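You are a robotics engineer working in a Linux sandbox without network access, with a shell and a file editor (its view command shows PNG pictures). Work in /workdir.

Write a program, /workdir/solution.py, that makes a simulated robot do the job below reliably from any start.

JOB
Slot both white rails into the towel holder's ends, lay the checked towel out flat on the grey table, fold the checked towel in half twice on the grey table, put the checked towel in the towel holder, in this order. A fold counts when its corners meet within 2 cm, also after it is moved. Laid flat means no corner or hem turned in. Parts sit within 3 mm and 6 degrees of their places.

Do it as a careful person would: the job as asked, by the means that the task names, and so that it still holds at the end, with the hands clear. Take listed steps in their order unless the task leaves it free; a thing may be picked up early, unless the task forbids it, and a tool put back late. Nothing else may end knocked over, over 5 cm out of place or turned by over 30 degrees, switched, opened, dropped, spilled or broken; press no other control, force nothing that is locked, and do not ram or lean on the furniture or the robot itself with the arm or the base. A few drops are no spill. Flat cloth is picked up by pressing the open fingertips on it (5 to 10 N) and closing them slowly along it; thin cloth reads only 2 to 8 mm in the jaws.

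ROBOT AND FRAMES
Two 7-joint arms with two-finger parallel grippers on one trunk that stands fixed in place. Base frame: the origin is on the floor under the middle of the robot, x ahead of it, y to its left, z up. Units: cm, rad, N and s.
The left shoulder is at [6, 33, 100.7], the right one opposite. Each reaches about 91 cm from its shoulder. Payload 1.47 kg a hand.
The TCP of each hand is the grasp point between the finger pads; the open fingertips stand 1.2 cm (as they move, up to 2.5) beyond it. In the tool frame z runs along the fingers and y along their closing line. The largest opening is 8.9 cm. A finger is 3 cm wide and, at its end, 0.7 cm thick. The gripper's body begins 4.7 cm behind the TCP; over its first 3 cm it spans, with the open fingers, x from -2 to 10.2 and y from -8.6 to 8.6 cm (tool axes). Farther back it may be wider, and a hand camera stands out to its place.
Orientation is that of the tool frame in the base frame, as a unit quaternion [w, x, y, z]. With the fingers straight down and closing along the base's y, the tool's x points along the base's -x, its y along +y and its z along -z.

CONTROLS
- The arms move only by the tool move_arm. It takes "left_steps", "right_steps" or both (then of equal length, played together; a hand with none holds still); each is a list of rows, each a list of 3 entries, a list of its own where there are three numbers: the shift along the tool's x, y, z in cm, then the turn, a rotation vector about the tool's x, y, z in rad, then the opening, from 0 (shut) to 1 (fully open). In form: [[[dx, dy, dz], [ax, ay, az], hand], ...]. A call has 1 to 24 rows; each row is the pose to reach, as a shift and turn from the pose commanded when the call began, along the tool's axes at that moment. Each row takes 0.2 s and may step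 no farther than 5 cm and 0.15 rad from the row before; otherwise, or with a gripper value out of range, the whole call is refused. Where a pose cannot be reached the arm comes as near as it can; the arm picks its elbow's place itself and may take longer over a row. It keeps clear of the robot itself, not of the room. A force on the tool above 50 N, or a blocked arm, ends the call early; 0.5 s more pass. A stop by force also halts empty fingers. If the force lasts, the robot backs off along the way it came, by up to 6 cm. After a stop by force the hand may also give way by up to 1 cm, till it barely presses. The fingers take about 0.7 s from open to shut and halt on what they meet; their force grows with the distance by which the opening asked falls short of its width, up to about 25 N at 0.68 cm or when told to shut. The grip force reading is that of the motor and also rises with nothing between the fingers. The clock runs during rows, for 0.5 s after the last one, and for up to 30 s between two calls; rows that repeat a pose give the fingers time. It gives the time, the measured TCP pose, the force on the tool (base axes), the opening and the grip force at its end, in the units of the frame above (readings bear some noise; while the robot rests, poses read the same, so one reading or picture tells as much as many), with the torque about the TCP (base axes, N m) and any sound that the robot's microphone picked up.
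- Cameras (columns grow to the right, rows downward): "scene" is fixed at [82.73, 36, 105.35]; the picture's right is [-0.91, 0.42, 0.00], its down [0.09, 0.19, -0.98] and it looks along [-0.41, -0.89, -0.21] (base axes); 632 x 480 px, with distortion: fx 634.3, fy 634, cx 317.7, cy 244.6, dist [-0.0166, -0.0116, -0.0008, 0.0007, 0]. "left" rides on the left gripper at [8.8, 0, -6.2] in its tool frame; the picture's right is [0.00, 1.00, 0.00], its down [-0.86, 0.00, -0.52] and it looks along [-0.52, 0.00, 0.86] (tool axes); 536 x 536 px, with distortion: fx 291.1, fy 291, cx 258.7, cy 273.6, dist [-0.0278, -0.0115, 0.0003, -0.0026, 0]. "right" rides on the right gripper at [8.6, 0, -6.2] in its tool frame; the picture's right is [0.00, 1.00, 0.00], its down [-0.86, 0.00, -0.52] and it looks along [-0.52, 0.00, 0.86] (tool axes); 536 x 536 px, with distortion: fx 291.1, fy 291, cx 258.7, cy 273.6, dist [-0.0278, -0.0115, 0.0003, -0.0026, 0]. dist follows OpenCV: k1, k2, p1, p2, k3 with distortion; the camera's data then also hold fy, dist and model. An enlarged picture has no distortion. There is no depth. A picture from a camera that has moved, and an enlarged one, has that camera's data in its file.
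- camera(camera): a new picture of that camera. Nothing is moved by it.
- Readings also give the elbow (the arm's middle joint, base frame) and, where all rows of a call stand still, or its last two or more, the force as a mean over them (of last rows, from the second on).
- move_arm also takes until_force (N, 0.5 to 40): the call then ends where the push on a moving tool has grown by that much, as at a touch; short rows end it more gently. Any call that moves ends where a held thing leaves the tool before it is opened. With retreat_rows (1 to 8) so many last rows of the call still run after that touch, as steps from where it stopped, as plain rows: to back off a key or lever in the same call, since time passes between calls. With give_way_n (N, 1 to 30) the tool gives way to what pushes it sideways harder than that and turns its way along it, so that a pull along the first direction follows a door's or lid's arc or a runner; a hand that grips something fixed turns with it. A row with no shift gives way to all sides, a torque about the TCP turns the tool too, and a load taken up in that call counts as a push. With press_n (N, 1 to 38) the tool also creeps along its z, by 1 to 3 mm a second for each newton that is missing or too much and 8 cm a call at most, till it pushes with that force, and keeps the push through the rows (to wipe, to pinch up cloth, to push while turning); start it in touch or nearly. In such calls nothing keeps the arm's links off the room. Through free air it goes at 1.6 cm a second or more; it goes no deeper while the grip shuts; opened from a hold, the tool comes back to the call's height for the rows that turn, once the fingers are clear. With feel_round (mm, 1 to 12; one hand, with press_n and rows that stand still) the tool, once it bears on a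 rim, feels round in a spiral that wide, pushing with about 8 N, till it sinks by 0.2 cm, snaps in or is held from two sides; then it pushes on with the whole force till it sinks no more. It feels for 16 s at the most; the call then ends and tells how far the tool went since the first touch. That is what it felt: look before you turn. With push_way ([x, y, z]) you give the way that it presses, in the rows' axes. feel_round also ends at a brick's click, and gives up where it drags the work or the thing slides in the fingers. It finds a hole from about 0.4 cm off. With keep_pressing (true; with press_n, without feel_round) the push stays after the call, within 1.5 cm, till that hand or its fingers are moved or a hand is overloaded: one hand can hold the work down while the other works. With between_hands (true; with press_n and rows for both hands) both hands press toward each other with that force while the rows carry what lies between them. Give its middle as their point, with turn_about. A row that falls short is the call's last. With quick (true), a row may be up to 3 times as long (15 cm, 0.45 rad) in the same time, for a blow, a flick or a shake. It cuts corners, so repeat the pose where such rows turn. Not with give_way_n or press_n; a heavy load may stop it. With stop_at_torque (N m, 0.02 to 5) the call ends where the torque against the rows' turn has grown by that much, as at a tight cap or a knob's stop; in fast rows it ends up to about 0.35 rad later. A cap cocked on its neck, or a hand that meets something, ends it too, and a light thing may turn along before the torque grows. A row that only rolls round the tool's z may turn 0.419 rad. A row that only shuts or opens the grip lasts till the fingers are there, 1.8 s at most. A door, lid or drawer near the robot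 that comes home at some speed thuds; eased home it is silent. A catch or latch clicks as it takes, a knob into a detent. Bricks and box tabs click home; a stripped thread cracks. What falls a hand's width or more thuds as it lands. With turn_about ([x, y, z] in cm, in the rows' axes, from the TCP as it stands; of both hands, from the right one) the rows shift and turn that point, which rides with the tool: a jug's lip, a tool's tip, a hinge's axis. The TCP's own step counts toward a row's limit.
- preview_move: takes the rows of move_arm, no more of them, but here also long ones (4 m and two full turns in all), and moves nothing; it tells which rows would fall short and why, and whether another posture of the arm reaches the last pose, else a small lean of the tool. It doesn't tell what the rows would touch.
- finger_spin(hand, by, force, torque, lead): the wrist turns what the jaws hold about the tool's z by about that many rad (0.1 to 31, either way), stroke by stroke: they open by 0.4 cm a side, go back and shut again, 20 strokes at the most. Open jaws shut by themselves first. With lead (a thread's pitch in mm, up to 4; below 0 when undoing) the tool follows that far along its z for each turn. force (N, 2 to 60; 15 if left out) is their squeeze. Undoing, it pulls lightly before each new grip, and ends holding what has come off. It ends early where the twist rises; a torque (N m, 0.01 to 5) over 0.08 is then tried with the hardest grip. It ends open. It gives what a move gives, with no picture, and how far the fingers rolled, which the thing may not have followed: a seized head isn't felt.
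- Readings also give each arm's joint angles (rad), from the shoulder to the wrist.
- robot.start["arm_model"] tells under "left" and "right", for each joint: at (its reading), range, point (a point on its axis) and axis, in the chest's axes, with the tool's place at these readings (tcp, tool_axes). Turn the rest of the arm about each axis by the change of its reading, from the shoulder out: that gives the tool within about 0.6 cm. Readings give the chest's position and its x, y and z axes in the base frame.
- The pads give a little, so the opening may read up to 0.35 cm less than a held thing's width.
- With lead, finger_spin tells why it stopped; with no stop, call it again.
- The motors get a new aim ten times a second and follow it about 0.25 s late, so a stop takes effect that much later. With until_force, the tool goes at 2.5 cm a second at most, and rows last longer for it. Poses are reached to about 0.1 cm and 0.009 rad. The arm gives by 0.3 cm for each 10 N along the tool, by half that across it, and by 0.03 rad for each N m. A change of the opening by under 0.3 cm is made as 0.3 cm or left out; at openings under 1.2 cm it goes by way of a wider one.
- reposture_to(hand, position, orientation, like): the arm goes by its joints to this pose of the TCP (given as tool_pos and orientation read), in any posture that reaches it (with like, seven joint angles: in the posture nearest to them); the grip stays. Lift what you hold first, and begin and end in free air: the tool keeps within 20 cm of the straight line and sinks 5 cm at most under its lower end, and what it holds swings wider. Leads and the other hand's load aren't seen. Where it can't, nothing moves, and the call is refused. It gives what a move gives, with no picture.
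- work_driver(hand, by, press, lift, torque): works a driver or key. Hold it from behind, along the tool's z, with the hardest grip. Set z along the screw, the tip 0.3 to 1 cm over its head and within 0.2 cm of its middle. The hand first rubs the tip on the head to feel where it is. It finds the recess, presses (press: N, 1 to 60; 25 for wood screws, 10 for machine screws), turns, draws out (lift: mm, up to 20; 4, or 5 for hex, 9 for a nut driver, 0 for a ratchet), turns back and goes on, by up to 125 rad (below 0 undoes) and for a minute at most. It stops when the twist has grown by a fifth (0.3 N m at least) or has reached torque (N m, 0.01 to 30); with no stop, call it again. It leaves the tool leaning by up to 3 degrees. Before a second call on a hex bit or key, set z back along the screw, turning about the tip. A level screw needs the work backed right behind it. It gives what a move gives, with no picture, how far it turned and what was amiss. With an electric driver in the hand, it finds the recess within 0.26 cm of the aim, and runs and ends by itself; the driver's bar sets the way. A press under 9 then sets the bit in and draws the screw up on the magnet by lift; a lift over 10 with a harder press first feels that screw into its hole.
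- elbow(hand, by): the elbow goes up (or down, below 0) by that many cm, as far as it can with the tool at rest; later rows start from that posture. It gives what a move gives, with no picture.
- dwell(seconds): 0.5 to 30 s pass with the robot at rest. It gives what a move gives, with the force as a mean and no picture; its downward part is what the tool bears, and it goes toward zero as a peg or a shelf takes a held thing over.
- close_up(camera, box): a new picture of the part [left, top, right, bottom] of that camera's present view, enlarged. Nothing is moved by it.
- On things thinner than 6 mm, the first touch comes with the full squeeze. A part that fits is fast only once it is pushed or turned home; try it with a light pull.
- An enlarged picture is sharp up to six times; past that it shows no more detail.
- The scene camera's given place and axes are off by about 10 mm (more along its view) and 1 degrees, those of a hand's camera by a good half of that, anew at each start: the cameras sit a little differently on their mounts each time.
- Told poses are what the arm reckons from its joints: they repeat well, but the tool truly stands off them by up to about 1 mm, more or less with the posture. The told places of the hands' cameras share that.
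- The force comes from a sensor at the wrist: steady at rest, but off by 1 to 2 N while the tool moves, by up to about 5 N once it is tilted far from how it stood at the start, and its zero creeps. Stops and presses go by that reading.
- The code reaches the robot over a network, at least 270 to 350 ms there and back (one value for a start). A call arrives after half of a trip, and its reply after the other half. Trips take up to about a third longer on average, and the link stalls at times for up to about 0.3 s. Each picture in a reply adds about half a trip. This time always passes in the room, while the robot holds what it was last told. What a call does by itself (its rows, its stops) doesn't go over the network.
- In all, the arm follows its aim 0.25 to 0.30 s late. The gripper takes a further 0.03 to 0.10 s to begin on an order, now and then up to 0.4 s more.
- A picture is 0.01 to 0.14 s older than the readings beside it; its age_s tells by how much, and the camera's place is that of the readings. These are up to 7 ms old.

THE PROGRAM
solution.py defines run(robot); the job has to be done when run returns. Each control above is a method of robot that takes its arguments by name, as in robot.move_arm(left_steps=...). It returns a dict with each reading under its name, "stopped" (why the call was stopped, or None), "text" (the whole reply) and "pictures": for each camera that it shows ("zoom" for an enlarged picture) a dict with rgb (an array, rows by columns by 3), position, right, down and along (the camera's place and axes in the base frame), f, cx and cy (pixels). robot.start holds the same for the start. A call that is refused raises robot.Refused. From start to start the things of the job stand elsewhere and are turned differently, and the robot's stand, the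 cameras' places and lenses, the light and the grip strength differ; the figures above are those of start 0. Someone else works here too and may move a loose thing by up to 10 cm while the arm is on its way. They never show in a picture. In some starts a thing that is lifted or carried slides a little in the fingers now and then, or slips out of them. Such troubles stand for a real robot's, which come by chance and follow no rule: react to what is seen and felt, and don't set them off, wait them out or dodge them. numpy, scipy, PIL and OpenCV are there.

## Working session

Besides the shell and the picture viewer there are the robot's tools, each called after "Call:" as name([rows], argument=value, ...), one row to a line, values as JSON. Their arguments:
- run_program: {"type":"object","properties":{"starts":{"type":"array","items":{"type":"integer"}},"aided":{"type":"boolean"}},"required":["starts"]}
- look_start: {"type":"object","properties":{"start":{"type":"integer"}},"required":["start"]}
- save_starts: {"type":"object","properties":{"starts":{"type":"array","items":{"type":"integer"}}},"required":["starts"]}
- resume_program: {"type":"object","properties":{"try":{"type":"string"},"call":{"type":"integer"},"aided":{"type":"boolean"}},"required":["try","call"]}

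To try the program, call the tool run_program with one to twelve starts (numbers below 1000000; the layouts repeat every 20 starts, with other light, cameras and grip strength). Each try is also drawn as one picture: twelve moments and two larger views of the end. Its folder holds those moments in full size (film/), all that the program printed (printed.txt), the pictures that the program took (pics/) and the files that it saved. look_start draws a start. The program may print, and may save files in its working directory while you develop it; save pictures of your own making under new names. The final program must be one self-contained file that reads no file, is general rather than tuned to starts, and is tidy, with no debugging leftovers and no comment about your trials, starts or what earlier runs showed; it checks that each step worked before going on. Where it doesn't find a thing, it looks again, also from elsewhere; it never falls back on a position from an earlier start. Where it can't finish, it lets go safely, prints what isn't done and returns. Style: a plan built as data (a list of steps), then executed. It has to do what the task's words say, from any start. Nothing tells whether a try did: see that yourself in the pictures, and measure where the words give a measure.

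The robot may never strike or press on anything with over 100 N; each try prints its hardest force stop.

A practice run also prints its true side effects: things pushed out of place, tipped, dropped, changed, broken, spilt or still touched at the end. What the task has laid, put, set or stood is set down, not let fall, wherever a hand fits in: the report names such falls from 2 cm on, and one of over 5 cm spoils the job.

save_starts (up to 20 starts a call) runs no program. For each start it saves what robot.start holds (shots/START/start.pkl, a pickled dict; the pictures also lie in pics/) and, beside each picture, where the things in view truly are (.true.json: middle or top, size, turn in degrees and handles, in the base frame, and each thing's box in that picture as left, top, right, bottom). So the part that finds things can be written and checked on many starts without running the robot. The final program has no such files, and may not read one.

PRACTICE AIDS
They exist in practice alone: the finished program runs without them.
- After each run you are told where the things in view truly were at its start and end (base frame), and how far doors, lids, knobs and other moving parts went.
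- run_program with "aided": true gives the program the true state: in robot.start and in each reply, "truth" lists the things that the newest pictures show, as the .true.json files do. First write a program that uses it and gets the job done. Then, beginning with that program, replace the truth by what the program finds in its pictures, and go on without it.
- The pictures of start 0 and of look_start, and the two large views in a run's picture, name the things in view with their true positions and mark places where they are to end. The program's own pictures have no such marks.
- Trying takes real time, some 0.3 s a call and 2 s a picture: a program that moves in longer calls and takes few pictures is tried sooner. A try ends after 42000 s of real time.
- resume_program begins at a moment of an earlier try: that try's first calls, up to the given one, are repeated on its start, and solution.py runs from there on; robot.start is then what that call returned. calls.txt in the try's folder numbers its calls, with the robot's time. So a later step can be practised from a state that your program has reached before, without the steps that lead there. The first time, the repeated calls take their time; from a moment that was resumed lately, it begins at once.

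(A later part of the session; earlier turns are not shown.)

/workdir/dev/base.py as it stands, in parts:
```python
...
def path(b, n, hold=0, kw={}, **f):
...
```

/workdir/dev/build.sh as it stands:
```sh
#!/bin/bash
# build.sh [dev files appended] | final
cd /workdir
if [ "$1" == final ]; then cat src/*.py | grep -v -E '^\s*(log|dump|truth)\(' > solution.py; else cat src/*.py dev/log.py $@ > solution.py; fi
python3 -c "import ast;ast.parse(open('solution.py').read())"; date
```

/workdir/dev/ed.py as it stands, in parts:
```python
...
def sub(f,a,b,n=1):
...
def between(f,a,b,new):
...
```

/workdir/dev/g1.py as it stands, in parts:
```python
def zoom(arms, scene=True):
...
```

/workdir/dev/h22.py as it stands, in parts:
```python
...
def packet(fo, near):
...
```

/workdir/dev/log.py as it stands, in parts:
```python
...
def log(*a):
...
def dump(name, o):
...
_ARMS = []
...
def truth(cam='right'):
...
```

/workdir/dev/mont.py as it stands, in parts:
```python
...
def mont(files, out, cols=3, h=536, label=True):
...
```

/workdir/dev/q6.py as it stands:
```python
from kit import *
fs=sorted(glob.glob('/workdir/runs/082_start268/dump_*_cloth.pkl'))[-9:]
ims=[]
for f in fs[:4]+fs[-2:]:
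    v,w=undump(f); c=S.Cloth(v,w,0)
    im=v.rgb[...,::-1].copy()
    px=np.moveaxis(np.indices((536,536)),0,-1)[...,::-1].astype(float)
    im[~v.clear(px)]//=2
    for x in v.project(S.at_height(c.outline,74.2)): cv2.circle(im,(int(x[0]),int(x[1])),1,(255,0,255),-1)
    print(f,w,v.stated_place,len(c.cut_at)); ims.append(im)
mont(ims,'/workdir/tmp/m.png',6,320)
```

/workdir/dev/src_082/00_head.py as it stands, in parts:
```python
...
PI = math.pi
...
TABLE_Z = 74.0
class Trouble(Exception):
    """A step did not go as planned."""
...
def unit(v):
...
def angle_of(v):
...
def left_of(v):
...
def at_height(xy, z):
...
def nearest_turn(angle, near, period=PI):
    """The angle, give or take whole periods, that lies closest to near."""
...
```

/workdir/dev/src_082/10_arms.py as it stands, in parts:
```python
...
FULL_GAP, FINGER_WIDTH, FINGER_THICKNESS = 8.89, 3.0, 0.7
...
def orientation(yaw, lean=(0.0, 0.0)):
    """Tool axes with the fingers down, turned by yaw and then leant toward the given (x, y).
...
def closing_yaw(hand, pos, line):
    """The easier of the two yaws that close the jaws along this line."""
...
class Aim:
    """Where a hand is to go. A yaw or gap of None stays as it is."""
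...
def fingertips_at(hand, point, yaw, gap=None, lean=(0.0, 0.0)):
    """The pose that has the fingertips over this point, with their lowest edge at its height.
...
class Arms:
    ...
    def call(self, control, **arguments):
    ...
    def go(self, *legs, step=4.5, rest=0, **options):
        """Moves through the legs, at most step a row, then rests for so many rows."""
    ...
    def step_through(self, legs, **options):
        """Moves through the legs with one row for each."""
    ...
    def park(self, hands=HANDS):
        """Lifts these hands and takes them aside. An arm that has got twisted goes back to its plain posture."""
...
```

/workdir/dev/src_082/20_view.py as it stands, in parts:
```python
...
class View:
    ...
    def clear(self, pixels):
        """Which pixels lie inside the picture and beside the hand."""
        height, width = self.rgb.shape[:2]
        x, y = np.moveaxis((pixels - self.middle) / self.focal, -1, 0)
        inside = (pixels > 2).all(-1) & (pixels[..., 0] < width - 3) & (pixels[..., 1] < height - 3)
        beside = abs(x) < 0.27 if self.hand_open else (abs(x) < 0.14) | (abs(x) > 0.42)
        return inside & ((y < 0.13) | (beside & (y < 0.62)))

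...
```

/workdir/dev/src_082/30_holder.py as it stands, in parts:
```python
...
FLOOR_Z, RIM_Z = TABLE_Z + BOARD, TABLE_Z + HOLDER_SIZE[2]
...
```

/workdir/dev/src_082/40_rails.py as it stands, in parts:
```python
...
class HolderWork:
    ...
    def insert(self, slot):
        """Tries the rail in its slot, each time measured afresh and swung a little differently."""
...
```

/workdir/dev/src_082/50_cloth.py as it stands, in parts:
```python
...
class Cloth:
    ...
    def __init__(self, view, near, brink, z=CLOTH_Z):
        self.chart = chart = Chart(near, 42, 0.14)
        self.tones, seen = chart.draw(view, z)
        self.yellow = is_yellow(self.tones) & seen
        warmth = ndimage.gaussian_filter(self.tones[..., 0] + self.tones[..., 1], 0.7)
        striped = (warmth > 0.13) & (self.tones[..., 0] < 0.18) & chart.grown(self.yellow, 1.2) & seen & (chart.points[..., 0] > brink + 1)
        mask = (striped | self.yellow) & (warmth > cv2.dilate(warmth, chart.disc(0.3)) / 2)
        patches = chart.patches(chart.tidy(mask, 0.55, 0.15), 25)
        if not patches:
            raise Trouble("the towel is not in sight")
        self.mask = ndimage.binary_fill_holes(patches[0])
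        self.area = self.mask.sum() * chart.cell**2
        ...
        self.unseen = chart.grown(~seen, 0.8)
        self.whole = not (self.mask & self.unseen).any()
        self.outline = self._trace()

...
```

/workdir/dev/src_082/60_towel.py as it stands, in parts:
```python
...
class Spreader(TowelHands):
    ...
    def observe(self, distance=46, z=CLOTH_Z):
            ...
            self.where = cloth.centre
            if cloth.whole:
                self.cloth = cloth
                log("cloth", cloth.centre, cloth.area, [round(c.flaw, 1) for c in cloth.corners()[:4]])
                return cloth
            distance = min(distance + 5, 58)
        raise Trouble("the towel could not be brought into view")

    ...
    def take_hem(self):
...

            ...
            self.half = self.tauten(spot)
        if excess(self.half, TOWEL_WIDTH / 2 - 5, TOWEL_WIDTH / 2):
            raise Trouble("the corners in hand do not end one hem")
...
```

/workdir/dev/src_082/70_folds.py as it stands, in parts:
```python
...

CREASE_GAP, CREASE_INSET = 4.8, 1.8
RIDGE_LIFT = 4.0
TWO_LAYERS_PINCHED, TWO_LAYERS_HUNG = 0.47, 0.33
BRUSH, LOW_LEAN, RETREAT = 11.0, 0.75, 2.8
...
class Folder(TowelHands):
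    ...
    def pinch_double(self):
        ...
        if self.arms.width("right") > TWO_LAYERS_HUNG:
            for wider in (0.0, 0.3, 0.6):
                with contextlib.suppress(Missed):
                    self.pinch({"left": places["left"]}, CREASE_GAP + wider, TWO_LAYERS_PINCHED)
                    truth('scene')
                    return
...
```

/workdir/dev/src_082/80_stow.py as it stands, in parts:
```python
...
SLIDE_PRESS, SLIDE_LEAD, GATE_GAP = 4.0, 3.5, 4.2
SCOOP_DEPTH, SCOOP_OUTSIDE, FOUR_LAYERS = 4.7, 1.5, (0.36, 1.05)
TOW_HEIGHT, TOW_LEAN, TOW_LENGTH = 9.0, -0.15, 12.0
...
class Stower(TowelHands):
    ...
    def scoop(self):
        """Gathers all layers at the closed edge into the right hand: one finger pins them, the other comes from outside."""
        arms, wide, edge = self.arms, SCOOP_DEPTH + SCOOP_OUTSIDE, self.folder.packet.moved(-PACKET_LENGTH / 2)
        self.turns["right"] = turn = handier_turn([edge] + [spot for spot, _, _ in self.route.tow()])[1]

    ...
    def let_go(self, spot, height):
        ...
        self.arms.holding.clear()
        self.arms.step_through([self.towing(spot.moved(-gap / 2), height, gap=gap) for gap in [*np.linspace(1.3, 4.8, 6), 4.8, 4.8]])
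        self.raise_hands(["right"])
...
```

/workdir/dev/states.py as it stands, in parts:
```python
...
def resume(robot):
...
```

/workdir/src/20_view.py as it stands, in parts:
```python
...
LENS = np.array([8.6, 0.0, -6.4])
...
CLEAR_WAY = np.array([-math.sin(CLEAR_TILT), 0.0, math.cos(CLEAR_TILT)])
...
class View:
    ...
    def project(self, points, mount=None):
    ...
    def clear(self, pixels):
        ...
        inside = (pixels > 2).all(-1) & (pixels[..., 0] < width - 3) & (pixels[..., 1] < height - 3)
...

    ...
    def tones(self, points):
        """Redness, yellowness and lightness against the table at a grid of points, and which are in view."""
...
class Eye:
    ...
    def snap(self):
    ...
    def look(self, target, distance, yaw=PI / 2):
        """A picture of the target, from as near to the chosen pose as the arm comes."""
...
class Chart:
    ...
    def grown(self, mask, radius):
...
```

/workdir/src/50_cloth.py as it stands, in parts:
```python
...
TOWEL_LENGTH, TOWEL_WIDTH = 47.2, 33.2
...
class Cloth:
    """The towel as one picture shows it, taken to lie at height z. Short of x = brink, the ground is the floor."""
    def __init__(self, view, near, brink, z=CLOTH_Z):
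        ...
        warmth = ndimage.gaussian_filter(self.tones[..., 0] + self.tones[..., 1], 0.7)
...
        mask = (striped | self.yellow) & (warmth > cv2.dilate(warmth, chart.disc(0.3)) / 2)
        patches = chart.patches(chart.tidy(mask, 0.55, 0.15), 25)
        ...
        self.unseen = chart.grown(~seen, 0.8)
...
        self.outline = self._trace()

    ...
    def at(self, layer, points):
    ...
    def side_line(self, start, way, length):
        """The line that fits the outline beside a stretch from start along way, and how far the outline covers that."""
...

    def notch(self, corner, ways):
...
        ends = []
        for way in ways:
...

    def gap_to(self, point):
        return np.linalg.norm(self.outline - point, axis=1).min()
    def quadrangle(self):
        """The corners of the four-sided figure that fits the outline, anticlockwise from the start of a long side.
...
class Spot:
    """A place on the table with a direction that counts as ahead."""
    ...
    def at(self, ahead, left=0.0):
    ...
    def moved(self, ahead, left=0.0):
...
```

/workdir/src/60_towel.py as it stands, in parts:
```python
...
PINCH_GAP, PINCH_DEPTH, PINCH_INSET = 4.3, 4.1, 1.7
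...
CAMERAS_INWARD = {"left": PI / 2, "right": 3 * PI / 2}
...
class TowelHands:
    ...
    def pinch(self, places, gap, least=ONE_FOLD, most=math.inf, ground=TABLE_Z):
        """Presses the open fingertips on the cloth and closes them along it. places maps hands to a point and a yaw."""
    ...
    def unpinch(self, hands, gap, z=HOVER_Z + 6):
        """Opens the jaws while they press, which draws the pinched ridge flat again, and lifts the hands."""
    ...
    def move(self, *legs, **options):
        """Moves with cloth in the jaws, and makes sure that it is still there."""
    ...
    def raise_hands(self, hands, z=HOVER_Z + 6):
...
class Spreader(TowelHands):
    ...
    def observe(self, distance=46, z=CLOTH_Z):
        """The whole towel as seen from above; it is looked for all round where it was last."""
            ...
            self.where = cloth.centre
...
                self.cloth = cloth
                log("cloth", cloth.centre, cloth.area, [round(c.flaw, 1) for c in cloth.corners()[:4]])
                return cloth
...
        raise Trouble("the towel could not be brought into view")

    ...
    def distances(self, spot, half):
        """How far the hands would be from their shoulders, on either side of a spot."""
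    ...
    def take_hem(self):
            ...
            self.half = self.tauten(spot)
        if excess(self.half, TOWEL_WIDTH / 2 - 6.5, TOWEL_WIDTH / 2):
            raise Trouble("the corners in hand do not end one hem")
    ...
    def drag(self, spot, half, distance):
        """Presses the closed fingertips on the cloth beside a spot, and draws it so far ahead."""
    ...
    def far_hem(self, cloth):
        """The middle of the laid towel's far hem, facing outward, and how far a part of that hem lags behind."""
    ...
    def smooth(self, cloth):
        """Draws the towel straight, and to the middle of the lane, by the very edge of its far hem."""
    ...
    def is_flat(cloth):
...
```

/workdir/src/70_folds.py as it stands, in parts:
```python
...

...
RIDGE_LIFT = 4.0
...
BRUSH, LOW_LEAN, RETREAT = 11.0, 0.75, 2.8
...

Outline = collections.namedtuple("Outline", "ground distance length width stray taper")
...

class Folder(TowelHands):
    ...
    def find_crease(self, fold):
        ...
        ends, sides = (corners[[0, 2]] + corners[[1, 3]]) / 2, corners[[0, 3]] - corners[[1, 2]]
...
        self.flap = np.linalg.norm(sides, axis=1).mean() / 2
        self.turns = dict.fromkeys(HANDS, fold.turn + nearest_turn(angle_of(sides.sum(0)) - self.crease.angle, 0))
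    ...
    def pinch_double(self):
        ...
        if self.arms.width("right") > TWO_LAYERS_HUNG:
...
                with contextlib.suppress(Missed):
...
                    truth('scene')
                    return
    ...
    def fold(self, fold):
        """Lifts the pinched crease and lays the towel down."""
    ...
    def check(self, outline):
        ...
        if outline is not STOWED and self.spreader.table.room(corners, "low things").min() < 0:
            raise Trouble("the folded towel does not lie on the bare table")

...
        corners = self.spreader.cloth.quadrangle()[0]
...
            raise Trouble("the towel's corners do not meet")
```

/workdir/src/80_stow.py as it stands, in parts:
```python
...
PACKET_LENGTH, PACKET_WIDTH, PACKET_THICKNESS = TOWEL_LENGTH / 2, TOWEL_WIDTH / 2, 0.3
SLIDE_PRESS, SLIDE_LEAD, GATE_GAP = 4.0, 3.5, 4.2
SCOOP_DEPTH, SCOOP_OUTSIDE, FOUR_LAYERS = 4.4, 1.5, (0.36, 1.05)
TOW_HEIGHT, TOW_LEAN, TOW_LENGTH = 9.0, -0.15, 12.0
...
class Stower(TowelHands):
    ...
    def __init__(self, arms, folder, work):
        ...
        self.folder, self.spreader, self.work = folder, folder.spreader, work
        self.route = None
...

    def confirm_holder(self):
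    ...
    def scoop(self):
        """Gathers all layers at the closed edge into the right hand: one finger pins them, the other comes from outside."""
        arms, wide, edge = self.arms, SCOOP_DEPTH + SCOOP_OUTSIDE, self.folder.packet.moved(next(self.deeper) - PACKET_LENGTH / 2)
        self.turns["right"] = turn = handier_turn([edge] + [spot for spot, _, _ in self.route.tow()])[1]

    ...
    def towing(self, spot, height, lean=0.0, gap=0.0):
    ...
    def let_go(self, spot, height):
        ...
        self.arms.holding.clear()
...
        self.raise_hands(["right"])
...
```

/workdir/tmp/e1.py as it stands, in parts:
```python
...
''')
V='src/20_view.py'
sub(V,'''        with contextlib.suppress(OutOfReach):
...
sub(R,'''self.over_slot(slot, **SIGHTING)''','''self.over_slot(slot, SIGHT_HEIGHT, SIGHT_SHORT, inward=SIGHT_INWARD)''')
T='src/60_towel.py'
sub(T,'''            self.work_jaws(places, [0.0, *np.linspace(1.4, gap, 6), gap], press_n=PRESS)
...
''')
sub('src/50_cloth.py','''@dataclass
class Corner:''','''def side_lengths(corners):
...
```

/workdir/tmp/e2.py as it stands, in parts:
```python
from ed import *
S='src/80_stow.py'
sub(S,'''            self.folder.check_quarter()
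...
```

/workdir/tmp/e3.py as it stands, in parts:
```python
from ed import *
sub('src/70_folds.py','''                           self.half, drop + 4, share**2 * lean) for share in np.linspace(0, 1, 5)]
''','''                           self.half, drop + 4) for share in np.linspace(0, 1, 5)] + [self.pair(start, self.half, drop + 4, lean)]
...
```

```bash
cd /workdir; rm -rf dev/src_082; cp -r src dev/src_082; PYTHONPATH=dev python3 - <<'E'
from ed import *
V,C,T,F,W='src/20_view.py','src/50_cloth.py','src/60_towel.py','src/70_folds.py','src/80_stow.py'
sub(V,'''        beside = abs(x) < 0.27 if self.hand_open else (abs(x) < 0.14) | (abs(x) > 0.42)
        return inside & ((y < 0.13) | (beside & (y < 0.62)))''','''        above, beside = (0.22, abs(x) < 0.27) if self.hand_open else (0.13, (abs(x) < 0.14) | (abs(x) > 0.42))
        return inside & ((y < above) | (beside & (y < 0.62)))''')
sub(C,'''        striped = (warmth > 0.13) & (self.tones[..., 0] < 0.18) & chart.grown(self.yellow, 1.2) & seen & (chart.points[..., 0] > brink + 1)
''','''        light, share = (ndimage.gaussian_filter(layer, 7) for layer in (self.tones[..., 2] * self.yellow, 1.0 * self.yellow))
        striped = ((warmth > 0.13) & (self.tones[..., 0] < 0.18) & ((self.tones[..., 2] + 0.25) * share > light) &
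                   chart.grown(self.yellow, 1.2) & seen & (chart.points[..., 0] > brink + 1))
''')
sub(C,'''        self.whole = not (self.mask & self.unseen).any()
''','''        self.cut_at = chart.points[self.mask & self.unseen]
''')
sub(C,'''    def gap_to(self, point):''','''    def notch(self, corner, ways):
        """How far apart the two sides end that lead from a corner along these ways: layers that do not meet leave a notch."""
        ends = []
        for way in ways:
            point, along, _ = self.side_line(corner + 2.5 * way, way, 7.5)[0]
            ends.append(self.outline[np.argmin(self.outline @ along + 100 * (abs((self.outline - point) @ left_of(along)) > 0.3))])
        return math.dist(*ends)

    def gap_to(self, point):''')
sub(T,'''            if cloth.whole:
''','''            if not len(cloth.cut_at):
''')
sub(T,'''            distance = min(distance + 5, 58)
''','''            self.where, distance = 0.8 * cloth.centre + 0.2 * cloth.cut_at.mean(0), min(distance + 5, 58)
''')
sub(T,"TOWEL_WIDTH / 2 - 5, TOWEL_WIDTH / 2)","TOWEL_WIDTH / 2 - 6.5, TOWEL_WIDTH / 2)")
# fold 2
sub(F,'''CREASE_GAP, CREASE_INSET = 4.8, 1.8
''','''CREASE_GAP, RIDGE_GAPS = 4.8, (4.1, 4.4, 4.8)
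HEM_INSET, CLOSED_INSET = 1.8, 1.0
''')
sub(F,"TWO_LAYERS_PINCHED, TWO_LAYERS_HUNG = 0.47, 0.33","TWO_LAYERS_PINCHED, TWO_LAYERS_HUNG = (0.36, 1.0), 0.33")
sub(F,'''        self.crease = Spot(ends.mean(0), nearest_turn(angle_of(ends[1] - ends[0]) - PI / 2, 0))
        self.half = np.linalg.norm(ends[1] - ends[0]) / 2 - CREASE_INSET
''','''        left, right = HEM_INSET, CLOSED_INSET if fold.double else HEM_INSET
        self.crease = Spot(ends.mean(0), nearest_turn(angle_of(ends[1] - ends[0]) - PI / 2, 0)).moved(0, (right - left) / 2)
        self.half = (np.linalg.norm(ends[1] - ends[0]) - left - right) / 2
''')
sub(F,'''            for wider in (0.0, 0.3, 0.6):
                with contextlib.suppress(Missed):
                    self.pinch({"left": places["left"]}, CREASE_GAP + wider, TWO_LAYERS_PINCHED)
''','''            for gap in RIDGE_GAPS:
                with contextlib.suppress(Missed):
                    self.pinch({"left": places["left"]}, gap, *TWO_LAYERS_PINCHED)
''')
sub(F,'''"ground distance length width stray taper")
HALF = Outline(TABLE_Z + 0.4, 36, 34.8, 24.6, 1.6, 1.5)
QUARTER = Outline(TABLE_Z + 0.8, 30, 24.6, 17.7, 1.0, 1.0)
STOWED = Outline(FLOOR_Z + 0.8, 30, 26.0, 18.5, 1.3, 1.5)''','''"ground distance length width stray taper")
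HALF = Outline(TABLE_Z + 0.4, 36, 34.8, 25.2, 1.6, 1.5)
QUARTER = Outline(TABLE_Z + 0.8, 30, 24.7, 17.85, 1.3, 1.0)
STOWED = Outline(FLOOR_Z + 0.8, 30, 25.4, 18.4, 1.5, 1.5)''')
open(F,'a').write('''    def check_corner(self, outline, most):
        """Looks closely at the place where the four corners lie on each other."""
        corners = self.spreader.cloth.quadrangle()[0]
        k = np.argmin(np.linalg.norm(corners - self.packet.at(TOWEL_LENGTH / 4, -TOWEL_WIDTH / 4), axis=1))
        view = self.spreader.eye.look(corners[k], 21)
        dump("corner", (view, corners, k))
        notch = Cloth(view, corners[k], self.spreader.table.edge, outline.ground).notch(
            corners[k], [unit(corners[(k + side) % 4] - corners[k]) for side in (-1, 1)])
        log("notch", notch)
        if notch > most:
            raise Trouble("the towel's corners do not meet")


''')
s=open(F).read().replace('''bare table")


    def check_corner''','''bare table")

    def check_corner'''); open(F,'w').write(s)
sub(W,"SCOOP_DEPTH, SCOOP_OUTSIDE, FOUR_LAYERS = 4.7,","SCOOP_DEPTH, SCOOP_OUTSIDE, FOUR_LAYERS = 4.4,")
sub(W,'''        self.route = None
''','''        self.route = None
        self.deeper = itertools.cycle((0.0, -0.45, 0.45))
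''')
sub(W,"self.folder.packet.moved(-PACKET_LENGTH / 2)\n","self.folder.packet.moved(next(self.deeper) - PACKET_LENGTH / 2)\n")
sub(W,"self.arms.step_through([self.towing(spot.moved(-gap / 2), height, gap=gap) for gap in [*np.linspace(1.3, 4.8, 6), 4.8, 4.8]])",
 "self.arms.go(self.towing(spot, height), *[self.towing(spot.moved(-gap / 2), height, gap=gap) for gap in np.linspace(1.3, 4.8, 6)], rest=2)")
E
grep -n "whole" src/*.py; tail -20 src/70_folds.py; cd dev; sed -i 's/c.whole/len(c.cut_at)/' q6.py; python3 q5.py 078 081 082
```

```text
src/00_head.py:62:    """The angle, give or take whole periods, that lies closest to near."""
src/60_towel.py:70:        whole_way = self.arms.go(*legs, **options)
src/60_towel.py:74:        return whole_way
src/60_towel.py:116:        """The whole towel as seen from above; it is looked for all round where it was last."""
        log("folded", sides, stray, (length, width), corners.ravel())
        truth()
        if stray > outline.stray or length > outline.length or width > outline.width or abs(sides[1] - sides[3]) > outline.taper:
            raise Trouble("the towel's corners do not meet")
        if outline is not STOWED and self.spreader.table.room(corners, "low things").min() < 0:
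            raise Trouble("the folded towel does not lie on the bare table")

    def check_corner(self, outline, most):
        """Looks closely at the place where the four corners lie on each other."""
        corners = self.spreader.cloth.quadrangle()[0]
        k = np.argmin(np.linalg.norm(corners - self.packet.at(TOWEL_LENGTH / 4, -TOWEL_WIDTH / 4), axis=1))
        view = self.spreader.eye.look(corners[k], 21)
        dump("corner", (view, corners, k))
        notch = Cloth(view, corners[k], self.spreader.table.edge, outline.ground).notch(
            corners[k], [unit(corners[(k + side) % 4] - corners[k]) for side in (-1, 1)])
        log("notch", notch)
        if notch > most:
            raise Trouble("the towel's corners do not meet")


078_228_19 q 1.1 0.73 [24.   17.34]
078_228_21 q 1.1 0.59 [23.91 17.3 ]
078_228_23 s 1.1 0.88 [24.12 17.54]
078_235_18 q 1.3 0.9 [23.79 17.2 ]
078_235_20 q 1.4 0.75 [23.78 17.2 ]
078_235_22 s 1.5 0.6 [23.69 17.11]
081_243_15 q 1.4 1.54 [23.94 17.36]
081_243_17 q 1.3 1.31 [24.   17.43]
081_247_27 q 1.3 0.88 [24.01 17.58]
081_247_29 q 1.4 0.75 [24.06 17.46]
081_247_31 q 1.4 0.9 [24.11 17.45]
081_250_16 q 1.7 0.3 [23.81 17.14]
081_250_18 q 1.8 0.3 [23.91 17.25]
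081_250_20 s 2.3 1.92 [23.79 17.58]
082_260_14 q 2.8 1.11 [23.82 17.62]
082_266_17 q 2.7 2.26 [23.98 18.42]
082_267_16 q 2.8 1.91 [24.25 17.24]
082_267_18 q 2.8 1.87 [24.2  17.35]
082_267_21 s 3.0 2.13 [24.36 17.72]
082_272_21 q 3.0 2.71 [23.76 17.43]
082_272_23 q 2.8 2.53 [23.72 17.44]
082_272_25 q 2.9 2.65 [23.39 17.42]
082_272_27 q 2.8 2.66 [23.19 17.34]
082_272_29 s 2.9 2.45 [24.71 17.24]
082_273_23 q 1.6 1.12 [23.83 17.74]
```

```bash
cd /workdir; PYTHONPATH=dev python3 - <<'E'
from ed import *
F='src/70_folds.py'
sub(F,'''"ground distance length width stray taper")
HALF = Outline(TABLE_Z + 0.4, 36, 34.8, 25.2, 1.6, 1.5)
QUARTER = Outline(TABLE_Z + 0.8, 30, 24.7, 17.85, 1.3, 1.0)
STOWED = Outline(FLOOR_Z + 0.8, 30, 25.4, 18.4, 1.5, 1.5)''','''"ground distance length width stray taper notch")
HALF = Outline(TABLE_Z + 0.4, 36, 34.8, 25.2, 1.6, 1.5, None)
QUARTER = Outline(TABLE_Z + 0.8, 30, 24.7, 17.85, 1.3, 1.0, 1.65)
STOWED = Outline(FLOOR_Z + 0.8, 30, 25.2, 18.2, 1.5, 1.5, 1.8)''')
between(F,'''        if stray > outline.stray or length''','''        if outline is not STOWED''','''        if (stray > outline.stray or length > outline.length or width > outline.width or abs(sides[1] - sides[3]) > outline.taper or
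                (outline.notch and self.measure_notch(corners, outline.ground) > outline.notch)):
            raise Trouble("the towel's corners do not meet")
''')
s=open(F).read(); s=s[:s.index('    def check_corner')]+'''    def measure_notch(self, corners, ground):
        """Looks closely at the place where the towel's four corners lie on each other."""
        k = np.argmin(np.linalg.norm(corners - self.packet.at(TOWEL_LENGTH / 4, -TOWEL_WIDTH / 4), axis=1))
        view = self.spreader.eye.look(corners[k], 21)
        dump("corner", (view, corners, k))
        cloth = Cloth(view, corners[k], self.spreader.table.edge, ground)
        notch = cloth.notch(corners[k], [unit(corners[(k + side) % 4] - corners[k]) for side in (-1, 1)])
        log("notch", notch)
        return notch


'''
open(F,'w').write(s)
E
tail -28 src/70_folds.py; awk '$2>355 && $2<500' runs/082_start263/calls.txt | grep camera; cat dev/ed.py
```

```text
        self.arms.park()

    def check(self, outline):
        """Sees that the folded towel has no more than the outline that it has when its corners meet."""
        cloth = self.spreader.observe(outline.distance, outline.ground)
        corners, stray = cloth.quadrangle()
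        self.packet = Spot(corners.mean(0), nearest_turn(angle_of((corners[[0, 3]] - corners[[1, 2]]).sum(0)), self.packet.angle))
        dump("packet", self.packet)
        sides, (length, width) = side_lengths(corners), cloth.chart.box_round(cloth.mask)[2:]
        log("folded", sides, stray, (length, width), corners.ravel())
        truth()
        if (stray > outline.stray or length > outline.length or width > outline.width or abs(sides[1] - sides[3]) > outline.taper or
                (outline.notch and self.measure_notch(corners, outline.ground) > outline.notch)):
            raise Trouble("the towel's corners do not meet")
        if outline is not STOWED and self.spreader.table.room(corners, "low things").min() < 0:
            raise Trouble("the folded towel does not lie on the bare table")

    def measure_notch(self, corners, ground):
        """Looks closely at the place where the towel's four corners lie on each other."""
        k = np.argmin(np.linalg.norm(corners - self.packet.at(TOWEL_LENGTH / 4, -TOWEL_WIDTH / 4), axis=1))
        view = self.spreader.eye.look(corners[k], 21)
        dump("corner", (view, corners, k))
        cloth = Cloth(view, corners[k], self.spreader.table.edge, ground)
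        notch = cloth.notch(corners[k], [unit(corners[(k + side) % 4] - corners[k]) for side in (-1, 1)])
        log("notch", notch)
        return notch


147 365.1 s camera
160 407.9 s camera
165 425.1 s camera
173 453.4 s camera
181 481.4 s camera
import os
os.chdir('/workdir')
def sub(f,a,b,n=1):
    s=open(f).read(); assert a in s,(f,a); open(f,'w').write(s.replace(a,b) if n==0 else s.replace(a,b,n))
def between(f,a,b,new):
    s=open(f).read(); i=s.index(a); j=s.index(b,i) if b else len(s); open(f,'w').write(s[:i]+new+s[j:])
```

```bash
cd /workdir; python3 dev/mkstate.py 082_start263:358.1; cat > dev/h25.py <<'E'
def side(point, tag):
    arms, eye = _ARMS[:2]
    lean = np.array([0.0, 0.8]); axes = orientation(PI / 2, lean)
    arms.go({'right': Aim(np.asarray(point) - axes @ (27 * CLEAR_WAY + LENS), PI / 2, FULL_GAP, lean)}, rest=1)
    u, v = eye.snap().project(np.asarray(point, float)[None])[0]
    arms.call('close_up', camera='right', box=[int(u - 70), int(v - 70), int(u + 70), int(v + 70)])
    log('side', tag, arms.readings['t'])
def run(robot):
    n, plan, arms, eye, work, sp, folder, stower = resume(robot)
    sp.where = np.array([50.0, -7.6])
    cloth = sp.observe(); truth()
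    q = cloth.quadrangle()[0]
    # standing corner
    k = np.argmin(np.linalg.norm(q - [25, -22], axis=1)); inward = unit(unit(q[k - 1] - q[k]) + unit(q[(k + 1) % 4] - q[k]))
    yaw = closing_yaw('right', q[k], inward)
    at = lambda d, z: {'right': fingertips_at('right', at_height(q[k] + d * inward, TABLE_Z + z), yaw, 0.0)}
    arms.go(at(3.2, 9), rest=1); arms.go(at(3.2, 0.55), step=1.5); arms.go(at(0.6, 0.55), step=0.5); truth('scene')
    arms.step_through([at(0.6, 0.2)] * 6, press_n=5); truth('scene')
    sp.raise_hands(['right']); log('PRESSED'); truth('scene')
    arms.call('dwell', seconds=3); truth('scene')
    arms.park(['right'])
    hem = sp.far_hem(cloth)[0]
    for inset, lift, back in ((4.4, 4, 5), (1.7, 4, 6)):
        spot = hem.moved(-PINCH_DEPTH, TOWEL_WIDTH / 2 - inset)
        yaw = spot.angle + CAMERAS_INWARD['left']
        log('TRY', inset, lift, back, spot.centre)
        tip = at_height(hem.at(-1, 15.5), TABLE_Z)
        sp.pinch({'left': (spot.centre, yaw)}, PINCH_GAP); truth('scene')
        to = lambda a, z: {'left': fingertips_at('left', at_height(spot.at(a), TABLE_Z + z), yaw, 0.0)}
        sp.move(to(0, lift), step=1.5, rest=2); truth('scene')
        side(tip + [0, 0, lift], 'lifted')
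        sp.move(to(-0.5, 2), to(-back, 0.4), step=0.6, rest=1); truth('scene')
        side(tip - [back, 0, 0], 'down')
        arms.park(['right'])
        sp.unpinch(['left'], PINCH_GAP + 0.5); truth('scene')
        cloth = sp.observe(); sp.smooth(cloth); cloth = sp.observe(); truth()
        if sp.is_flat(cloth): break
        hem = sp.far_hem(cloth)[0]
        if max(sp.distances(hem.moved(-PINCH_DEPTH), 15)) > 73:
            sp.drag(hem.moved(-15), 12.5, -5); cloth = sp.observe(); hem = sp.far_hem(cloth)[0]
        arms.park(['right'])
E
bash dev/build.sh dev/states.py dev/h25.py; python3 dev/undef.py
```

```text
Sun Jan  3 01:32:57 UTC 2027
undefined set()
unused {'own', 'peek'}
unknown attrs set()
```

Call:
resume_program(try="082_start263", call=173, aided=true)

```text
start 263: the program ran to its end; ended at 716 s after 96 calls; force stops 0; side effects: none; picture: runs/083_start263/film.png
truly, at the start (base frame, cm): towel holder middle [49.5, -47.7, 76.5], turned 12.0 degrees; white rail middle [46.0, -48.4, 76.9], turned 102.0 degrees; white rail middle [53.0, -46.9, 76.9], turned 102.0 degrees; checked towel middle [46.0, -10.1, 76.3], its own corners [[36.2, -11.8, 74.1], [42.9, -19.6, 74.9], [59.2, -1.7, 74.1], [40.2, -13.6, 78.7]], 18% lying open; grey table top [58.5, -23.0, 74.0], turned 90.0 degrees; towel holder top [49.5, -47.7, 74.8], turned 12.0 degrees; laundry tub middle [49.3, 24.9, 78.2], turned -104.0 degrees
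truly, at the end (base frame, cm): towel holder middle [49.6, -47.6, 76.5], turned 12.0 degrees; white rail middle [52.8, -62.8, 76.9], turned -168.0 degrees; white rail middle [46.3, -32.4, 76.9], turned -168.0 degrees; checked towel middle [60.2, -8.8, 74.2], its own corners [[85.1, -19.8, 74.2], [75.5, 11.7, 74.1], [35.1, 1.8, 74.1], [44.0, -29.6, 74.9]], 90% lying open; grey table top [58.5, -23.0, 74.0], turned 90.0 degrees; towel holder top [49.6, -47.6, 74.8], turned 12.0 degrees; laundry tub middle [49.3, 24.9, 78.2], turned -104.0 degrees
```

```bash
cd /workdir; grep -v "^hem?" runs/083_start263/log.txt | cut -c1-230; ls runs/083_start263/pics | grep -E "zoom.*png"
```

```text
cloth [50.34 -7.55] 1569.84 [0.4, 0.5, 0.5, 1.5]
   TRUTH [[22.4, -18.2, 0.1], [23.4, 13.0, 0.1], [-22.0, 18.8, 0.1], [-23.6, -13.4, 1.2]] [50.15 -7.65] 0.99 75.2 pairs [46.3 45.8 31.2 32.3 57.8 53.9]
   TRUTH [[22.5, -18.1, 0.1], [23.5, 13.1, 0.1], [-21.9, 18.9, 0.1], [-24.2, -13.9, 0.5]] [49.98 -7.8 ] 0.99 74.9 pairs [46.9 45.8 31.2 32.9 57.8 54.8]
   TRUTH [[22.5, -18.1, 0.1], [23.5, 13.1, 0.1], [-21.9, 18.9, 0.1], [-24.1, -13.8, 0.0]] [50.   -7.78] 0.99 74.9 pairs [46.8 45.8 31.2 32.8 57.8 54.7]
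PRESSED
   TRUTH [[22.5, -18.2, 0.1], [23.5, 13.0, 0.1], [-21.9, 18.8, 0.1], [-23.9, -13.8, 0.9]] [50.05 -7.75] 0.99 74.9 pairs [46.6 45.8 31.2 32.7 57.8 54.5]
   TRUTH [[22.5, -18.2, 0.1], [23.5, 13.0, 0.1], [-21.9, 18.8, 0.1], [-23.9, -13.8, 0.9]] [50.05 -7.75] 0.99 74.9 pairs [46.6 45.8 31.2 32.7 57.8 54.5]
REPOSTURE right 477.8 [ 21.09 -65.95 107.89] [0.14, -0.76, -0.86, 2.06, -0.55, 1.62, -0.6]
   -> 480.1 [ 20.96 -66.01 107.99] [-0.26, -0.53, -0.67, 2.09, -0.32, 1.49, -0.83]
far hem [73.99 -9.67] -0.07 28.11 [-0.01, -0.21, -0.15, -0.29, -0.03, -0.09, 0.17]
TRY 4.4 4 5 [70.77  2.79]
pinch [['left', array([70.94,  2.76, 74.33]), 0.6, 7.0, array([ 0.02, -0.01])]]
   TRUTH [[22.8, -18.8, 0.1], [21.0, 12.7, 0.1], [-20.3, 19.4, 0.1], [-23.5, -13.3, 0.9]] [50.4 -7.2] 0.97 75.7 pairs [46.6 41.8 31.6 32.9 57.6 51.5]
  moved 500.0 [['left', array([70.62,  2.9 , 77.38]), 0.24]]
   TRUTH [[23.2, -18.6, 0.1], [20.5, 13.0, 3.0], [-20.3, 19.1, 0.1], [-23.3, -13.5, 0.9]] [50.73 -6.7 ] 0.95 78.9 pairs [46.8 41.4 31.8 32.7 57.6 51.2]
side lifted 505.3
  moved 509.6 [['left', array([65.9 ,  3.09, 74.63]), 0.24]]
   TRUTH [[24.6, -17.5, 0.1], [16.8, 12.7, 0.2], [-19.2, 18.8, 0.1], [-22.2, -13.9, 0.9]] [49.6  -6.27] 0.89 76.8 pairs [46.9 36.5 31.2 32.8 56.9 47.2]
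side down 511.7
   TRUTH [[23.6, -17.9, 0.1], [19.7, 12.9, 0.1], [-20.1, 18.9, 0.1], [-23.1, -13.8, 0.9]] [50.53 -6.38] 0.93 76.3 pairs [46.9 40.2 31.  32.8 57.1 50.5]
cloth [50.61 -6.97] 1469.29 [0.3, 0.4, 0.6, 1.3]
far hem [72.89 -9.04] 0.09 28.12 [0.07, 0.04, -0.03, 0.15, 0.09, -0.03, -0.04]
smooth 5.86 0.69
dragged [['left', array([78.81,  5.41, 74.25]), array([-0.9, -0.3,  5. ]), array([0.31, 0.02])], ['right', array([ 81.19, -22.36,  74.19]), array([-0.5, -0.3,  5.2]), array([0.31, 0.03])]]
cloth [57.05 -8.38] 1564.86 [0.3, 0.4, 0.5, 1.3]
   TRUTH [[25.0, -15.0, 0.3], [21.0, 15.9, 0.1], [-24.2, 15.9, 0.1], [-21.9, -16.7, 0.9]] [56.77 -8.57] 0.99 75.3 pairs [46.9 45.2 31.2 32.7 58.1 53.9]
flat? [46.58 33.23 47.62 32.92] 1.24 [1.24, 0.57, 0.36, 0.36] [ 79.15   8.98  32.59   7.4   34.53 -25.77  82.11 -23.81]
far hem [80.61 -7.42] 0.09 27.89 [-0.12, -0.15, 0.01, 0.09, 0.36, -0.05, -0.02]
dragged [['left', array([59.82,  3.06, 74.09]), array([1.7, 0.3, 6.3]), array([0.01, 0.  ])], ['right', array([ 62.06, -21.65,  74.07]), array([1.3, 0.1, 5.8]), array([0., 0.])]]
cloth [54.68 -8.48] 1417.79 [0.3, 0.4, 0.5, 1.3]
far hem [75.8 -7.8] 0.08 28.06 [-0.08, -0.03, 0.17, 0.28, 0.45, 0.21, 0.26]
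TRY 1.7 4 6 [70.46  6.7 ]
pinch [['left', array([70.46,  6.56, 74.18]), 0.24, 7.8, array([ 0., -0.])]]
   TRUTH [[23.6, -15.5, 0.2], [17.8, 16.0, 0.1], [-21.9, 16.1, 0.1], [-19.4, -16.5, 1.0]] [54.33 -8.78] 0.9 76.8 pairs [43.  39.7 32.  32.7 55.4 49.4]
  moved 614.5 [['left', array([70.36,  6.83, 77.54]), 0.24]]
   TRUTH [[25.1, -14.9, 0.1], [15.8, 15.9, 0.9], [-21.8, 15.8, 0.1], [-19.3, -16.8, 1.0]] [54.15 -8.5 ] 0.9 78.9 pairs [44.4 37.6 32.2 32.7 56.1 48. ]
side lifted 620.7
  moved 625.4 [['left', array([64.47,  6.14, 74.47]), 0.24]]
   TRUTH [[26.5, -13.1, 0.1], [13.0, 14.7, 0.1], [-21.0, 15.5, 0.1], [-18.5, -17.1, 1.0]] [53.4 -8.2] 0.85 76.4 pairs [45.2 34.  30.9 32.7 55.4 44.8]
side down 628.1
   TRUTH [[25.8, -13.8, 0.1], [15.0, 16.0, 0.1], [-21.6, 15.2, 0.1], [-19.1, -17.4, 1.0]] [54.03 -7.85] 0.89 76.5 pairs [45.1 36.6 31.7 32.7 55.5 47.8]
cloth [54.52 -8.59] 1401.73 [0.3, 0.4, 0.5, 2.0]
far hem [75.29 -6.96] 0.31 27.76 [0.15, 0.36, 0.48, 0.85, 0.9, 0.64, 0.59]
smooth 8.61 -1.57
dragged [['left', array([80.35,  9.21, 74.43]), array([ 0.3, -0.4,  3.1]), array([0.65, 0.2 ])], ['right', array([ 88.78, -17.29,  74.37]), array([-0.6,  0.6,  2.1]), array([0.65, 0.2 ])]]
cloth [62.22 -8.46] 1568.35 [0.3, 0.4, 0.6, 1.6]
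   TRUTH [[27.7, -9.8, 0.3], [17.2, 20.0, 0.1], [-26.8, 10.5, 0.1], [-18.0, -20.8, 0.9]] [61.92 -8.65] 0.99 74.9 pairs [47.  45.  31.6 32.6 58.2 54. ]
flat? [46.7  33.14 47.64 33.05] 1.39 [1.39, 0.53, 0.5, 0.27] [ 80.36  13.16  35.04   1.9   43.64 -30.11  89.85 -18.49]
far hem [85.03 -2.7 ] 0.3 28.05 [-0.18, -0.12, 0.11, 0.1, 0.32, 0.14, 0.33]
dragged [['left', array([62.5 ,  3.28, 74.07]), array([1.8, 1.1, 7.2]), array([0.01, 0.  ])], ['right', array([ 69.97, -20.49,  74.06]), array([2. , 0.9, 6.9]), array([ 0., -0.])]]
cloth [60.01 -9.13] 1418.14 [0.3, 0.3, 0.5, 0.8]
far hem [80.47 -4.02] 0.3 28.09 [-0.13, -0.08, 0.12, 0.14, 0.26, 0.06, 0.29]
238_zoom.png
243_zoom.png
280_zoom.png
285_zoom.png
```

```bash
cd /workdir; python3 - <<'E'
import sys; sys.path.insert(0,'dev')
from mont import mont
import cv2,glob
mont([cv2.imread(f) for f in sorted(glob.glob('runs/083_start263/pics/*zoom.png'))],'tmp/m.png',4,470)
E
ls -la --time-style=full-iso runs/083_start263 | awk '{print $7,$9}' | sort | sed -n '2,40p'
```

```text
00:00:00.000000000 calls.txt
00:00:00.000000000 film.png
01:33:21.633329065 ..
01:33:21.641572837 solution.py
01:33:22.132336008 printed.txt
01:54:35.366429806 dump_01_cloth.pkl
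01:58:51.466496433 dump_02_cloth.pkl
01:59:32.827242226 dump_03_cloth.pkl
02:00:11.114941592 dump_04_cloth.pkl
02:02:30.570822718 dump_05_cloth.pkl
02:03:16.331165878 dump_06_cloth.pkl
02:03:18.557365701 dump_07_cloth.pkl
02:04:00.042142063 pics
02:04:00.123456301 dump_08_cloth.pkl
02:04:00.125406609 log.txt
02:04:29.317407840 film
02:04:29.329407841 .
```

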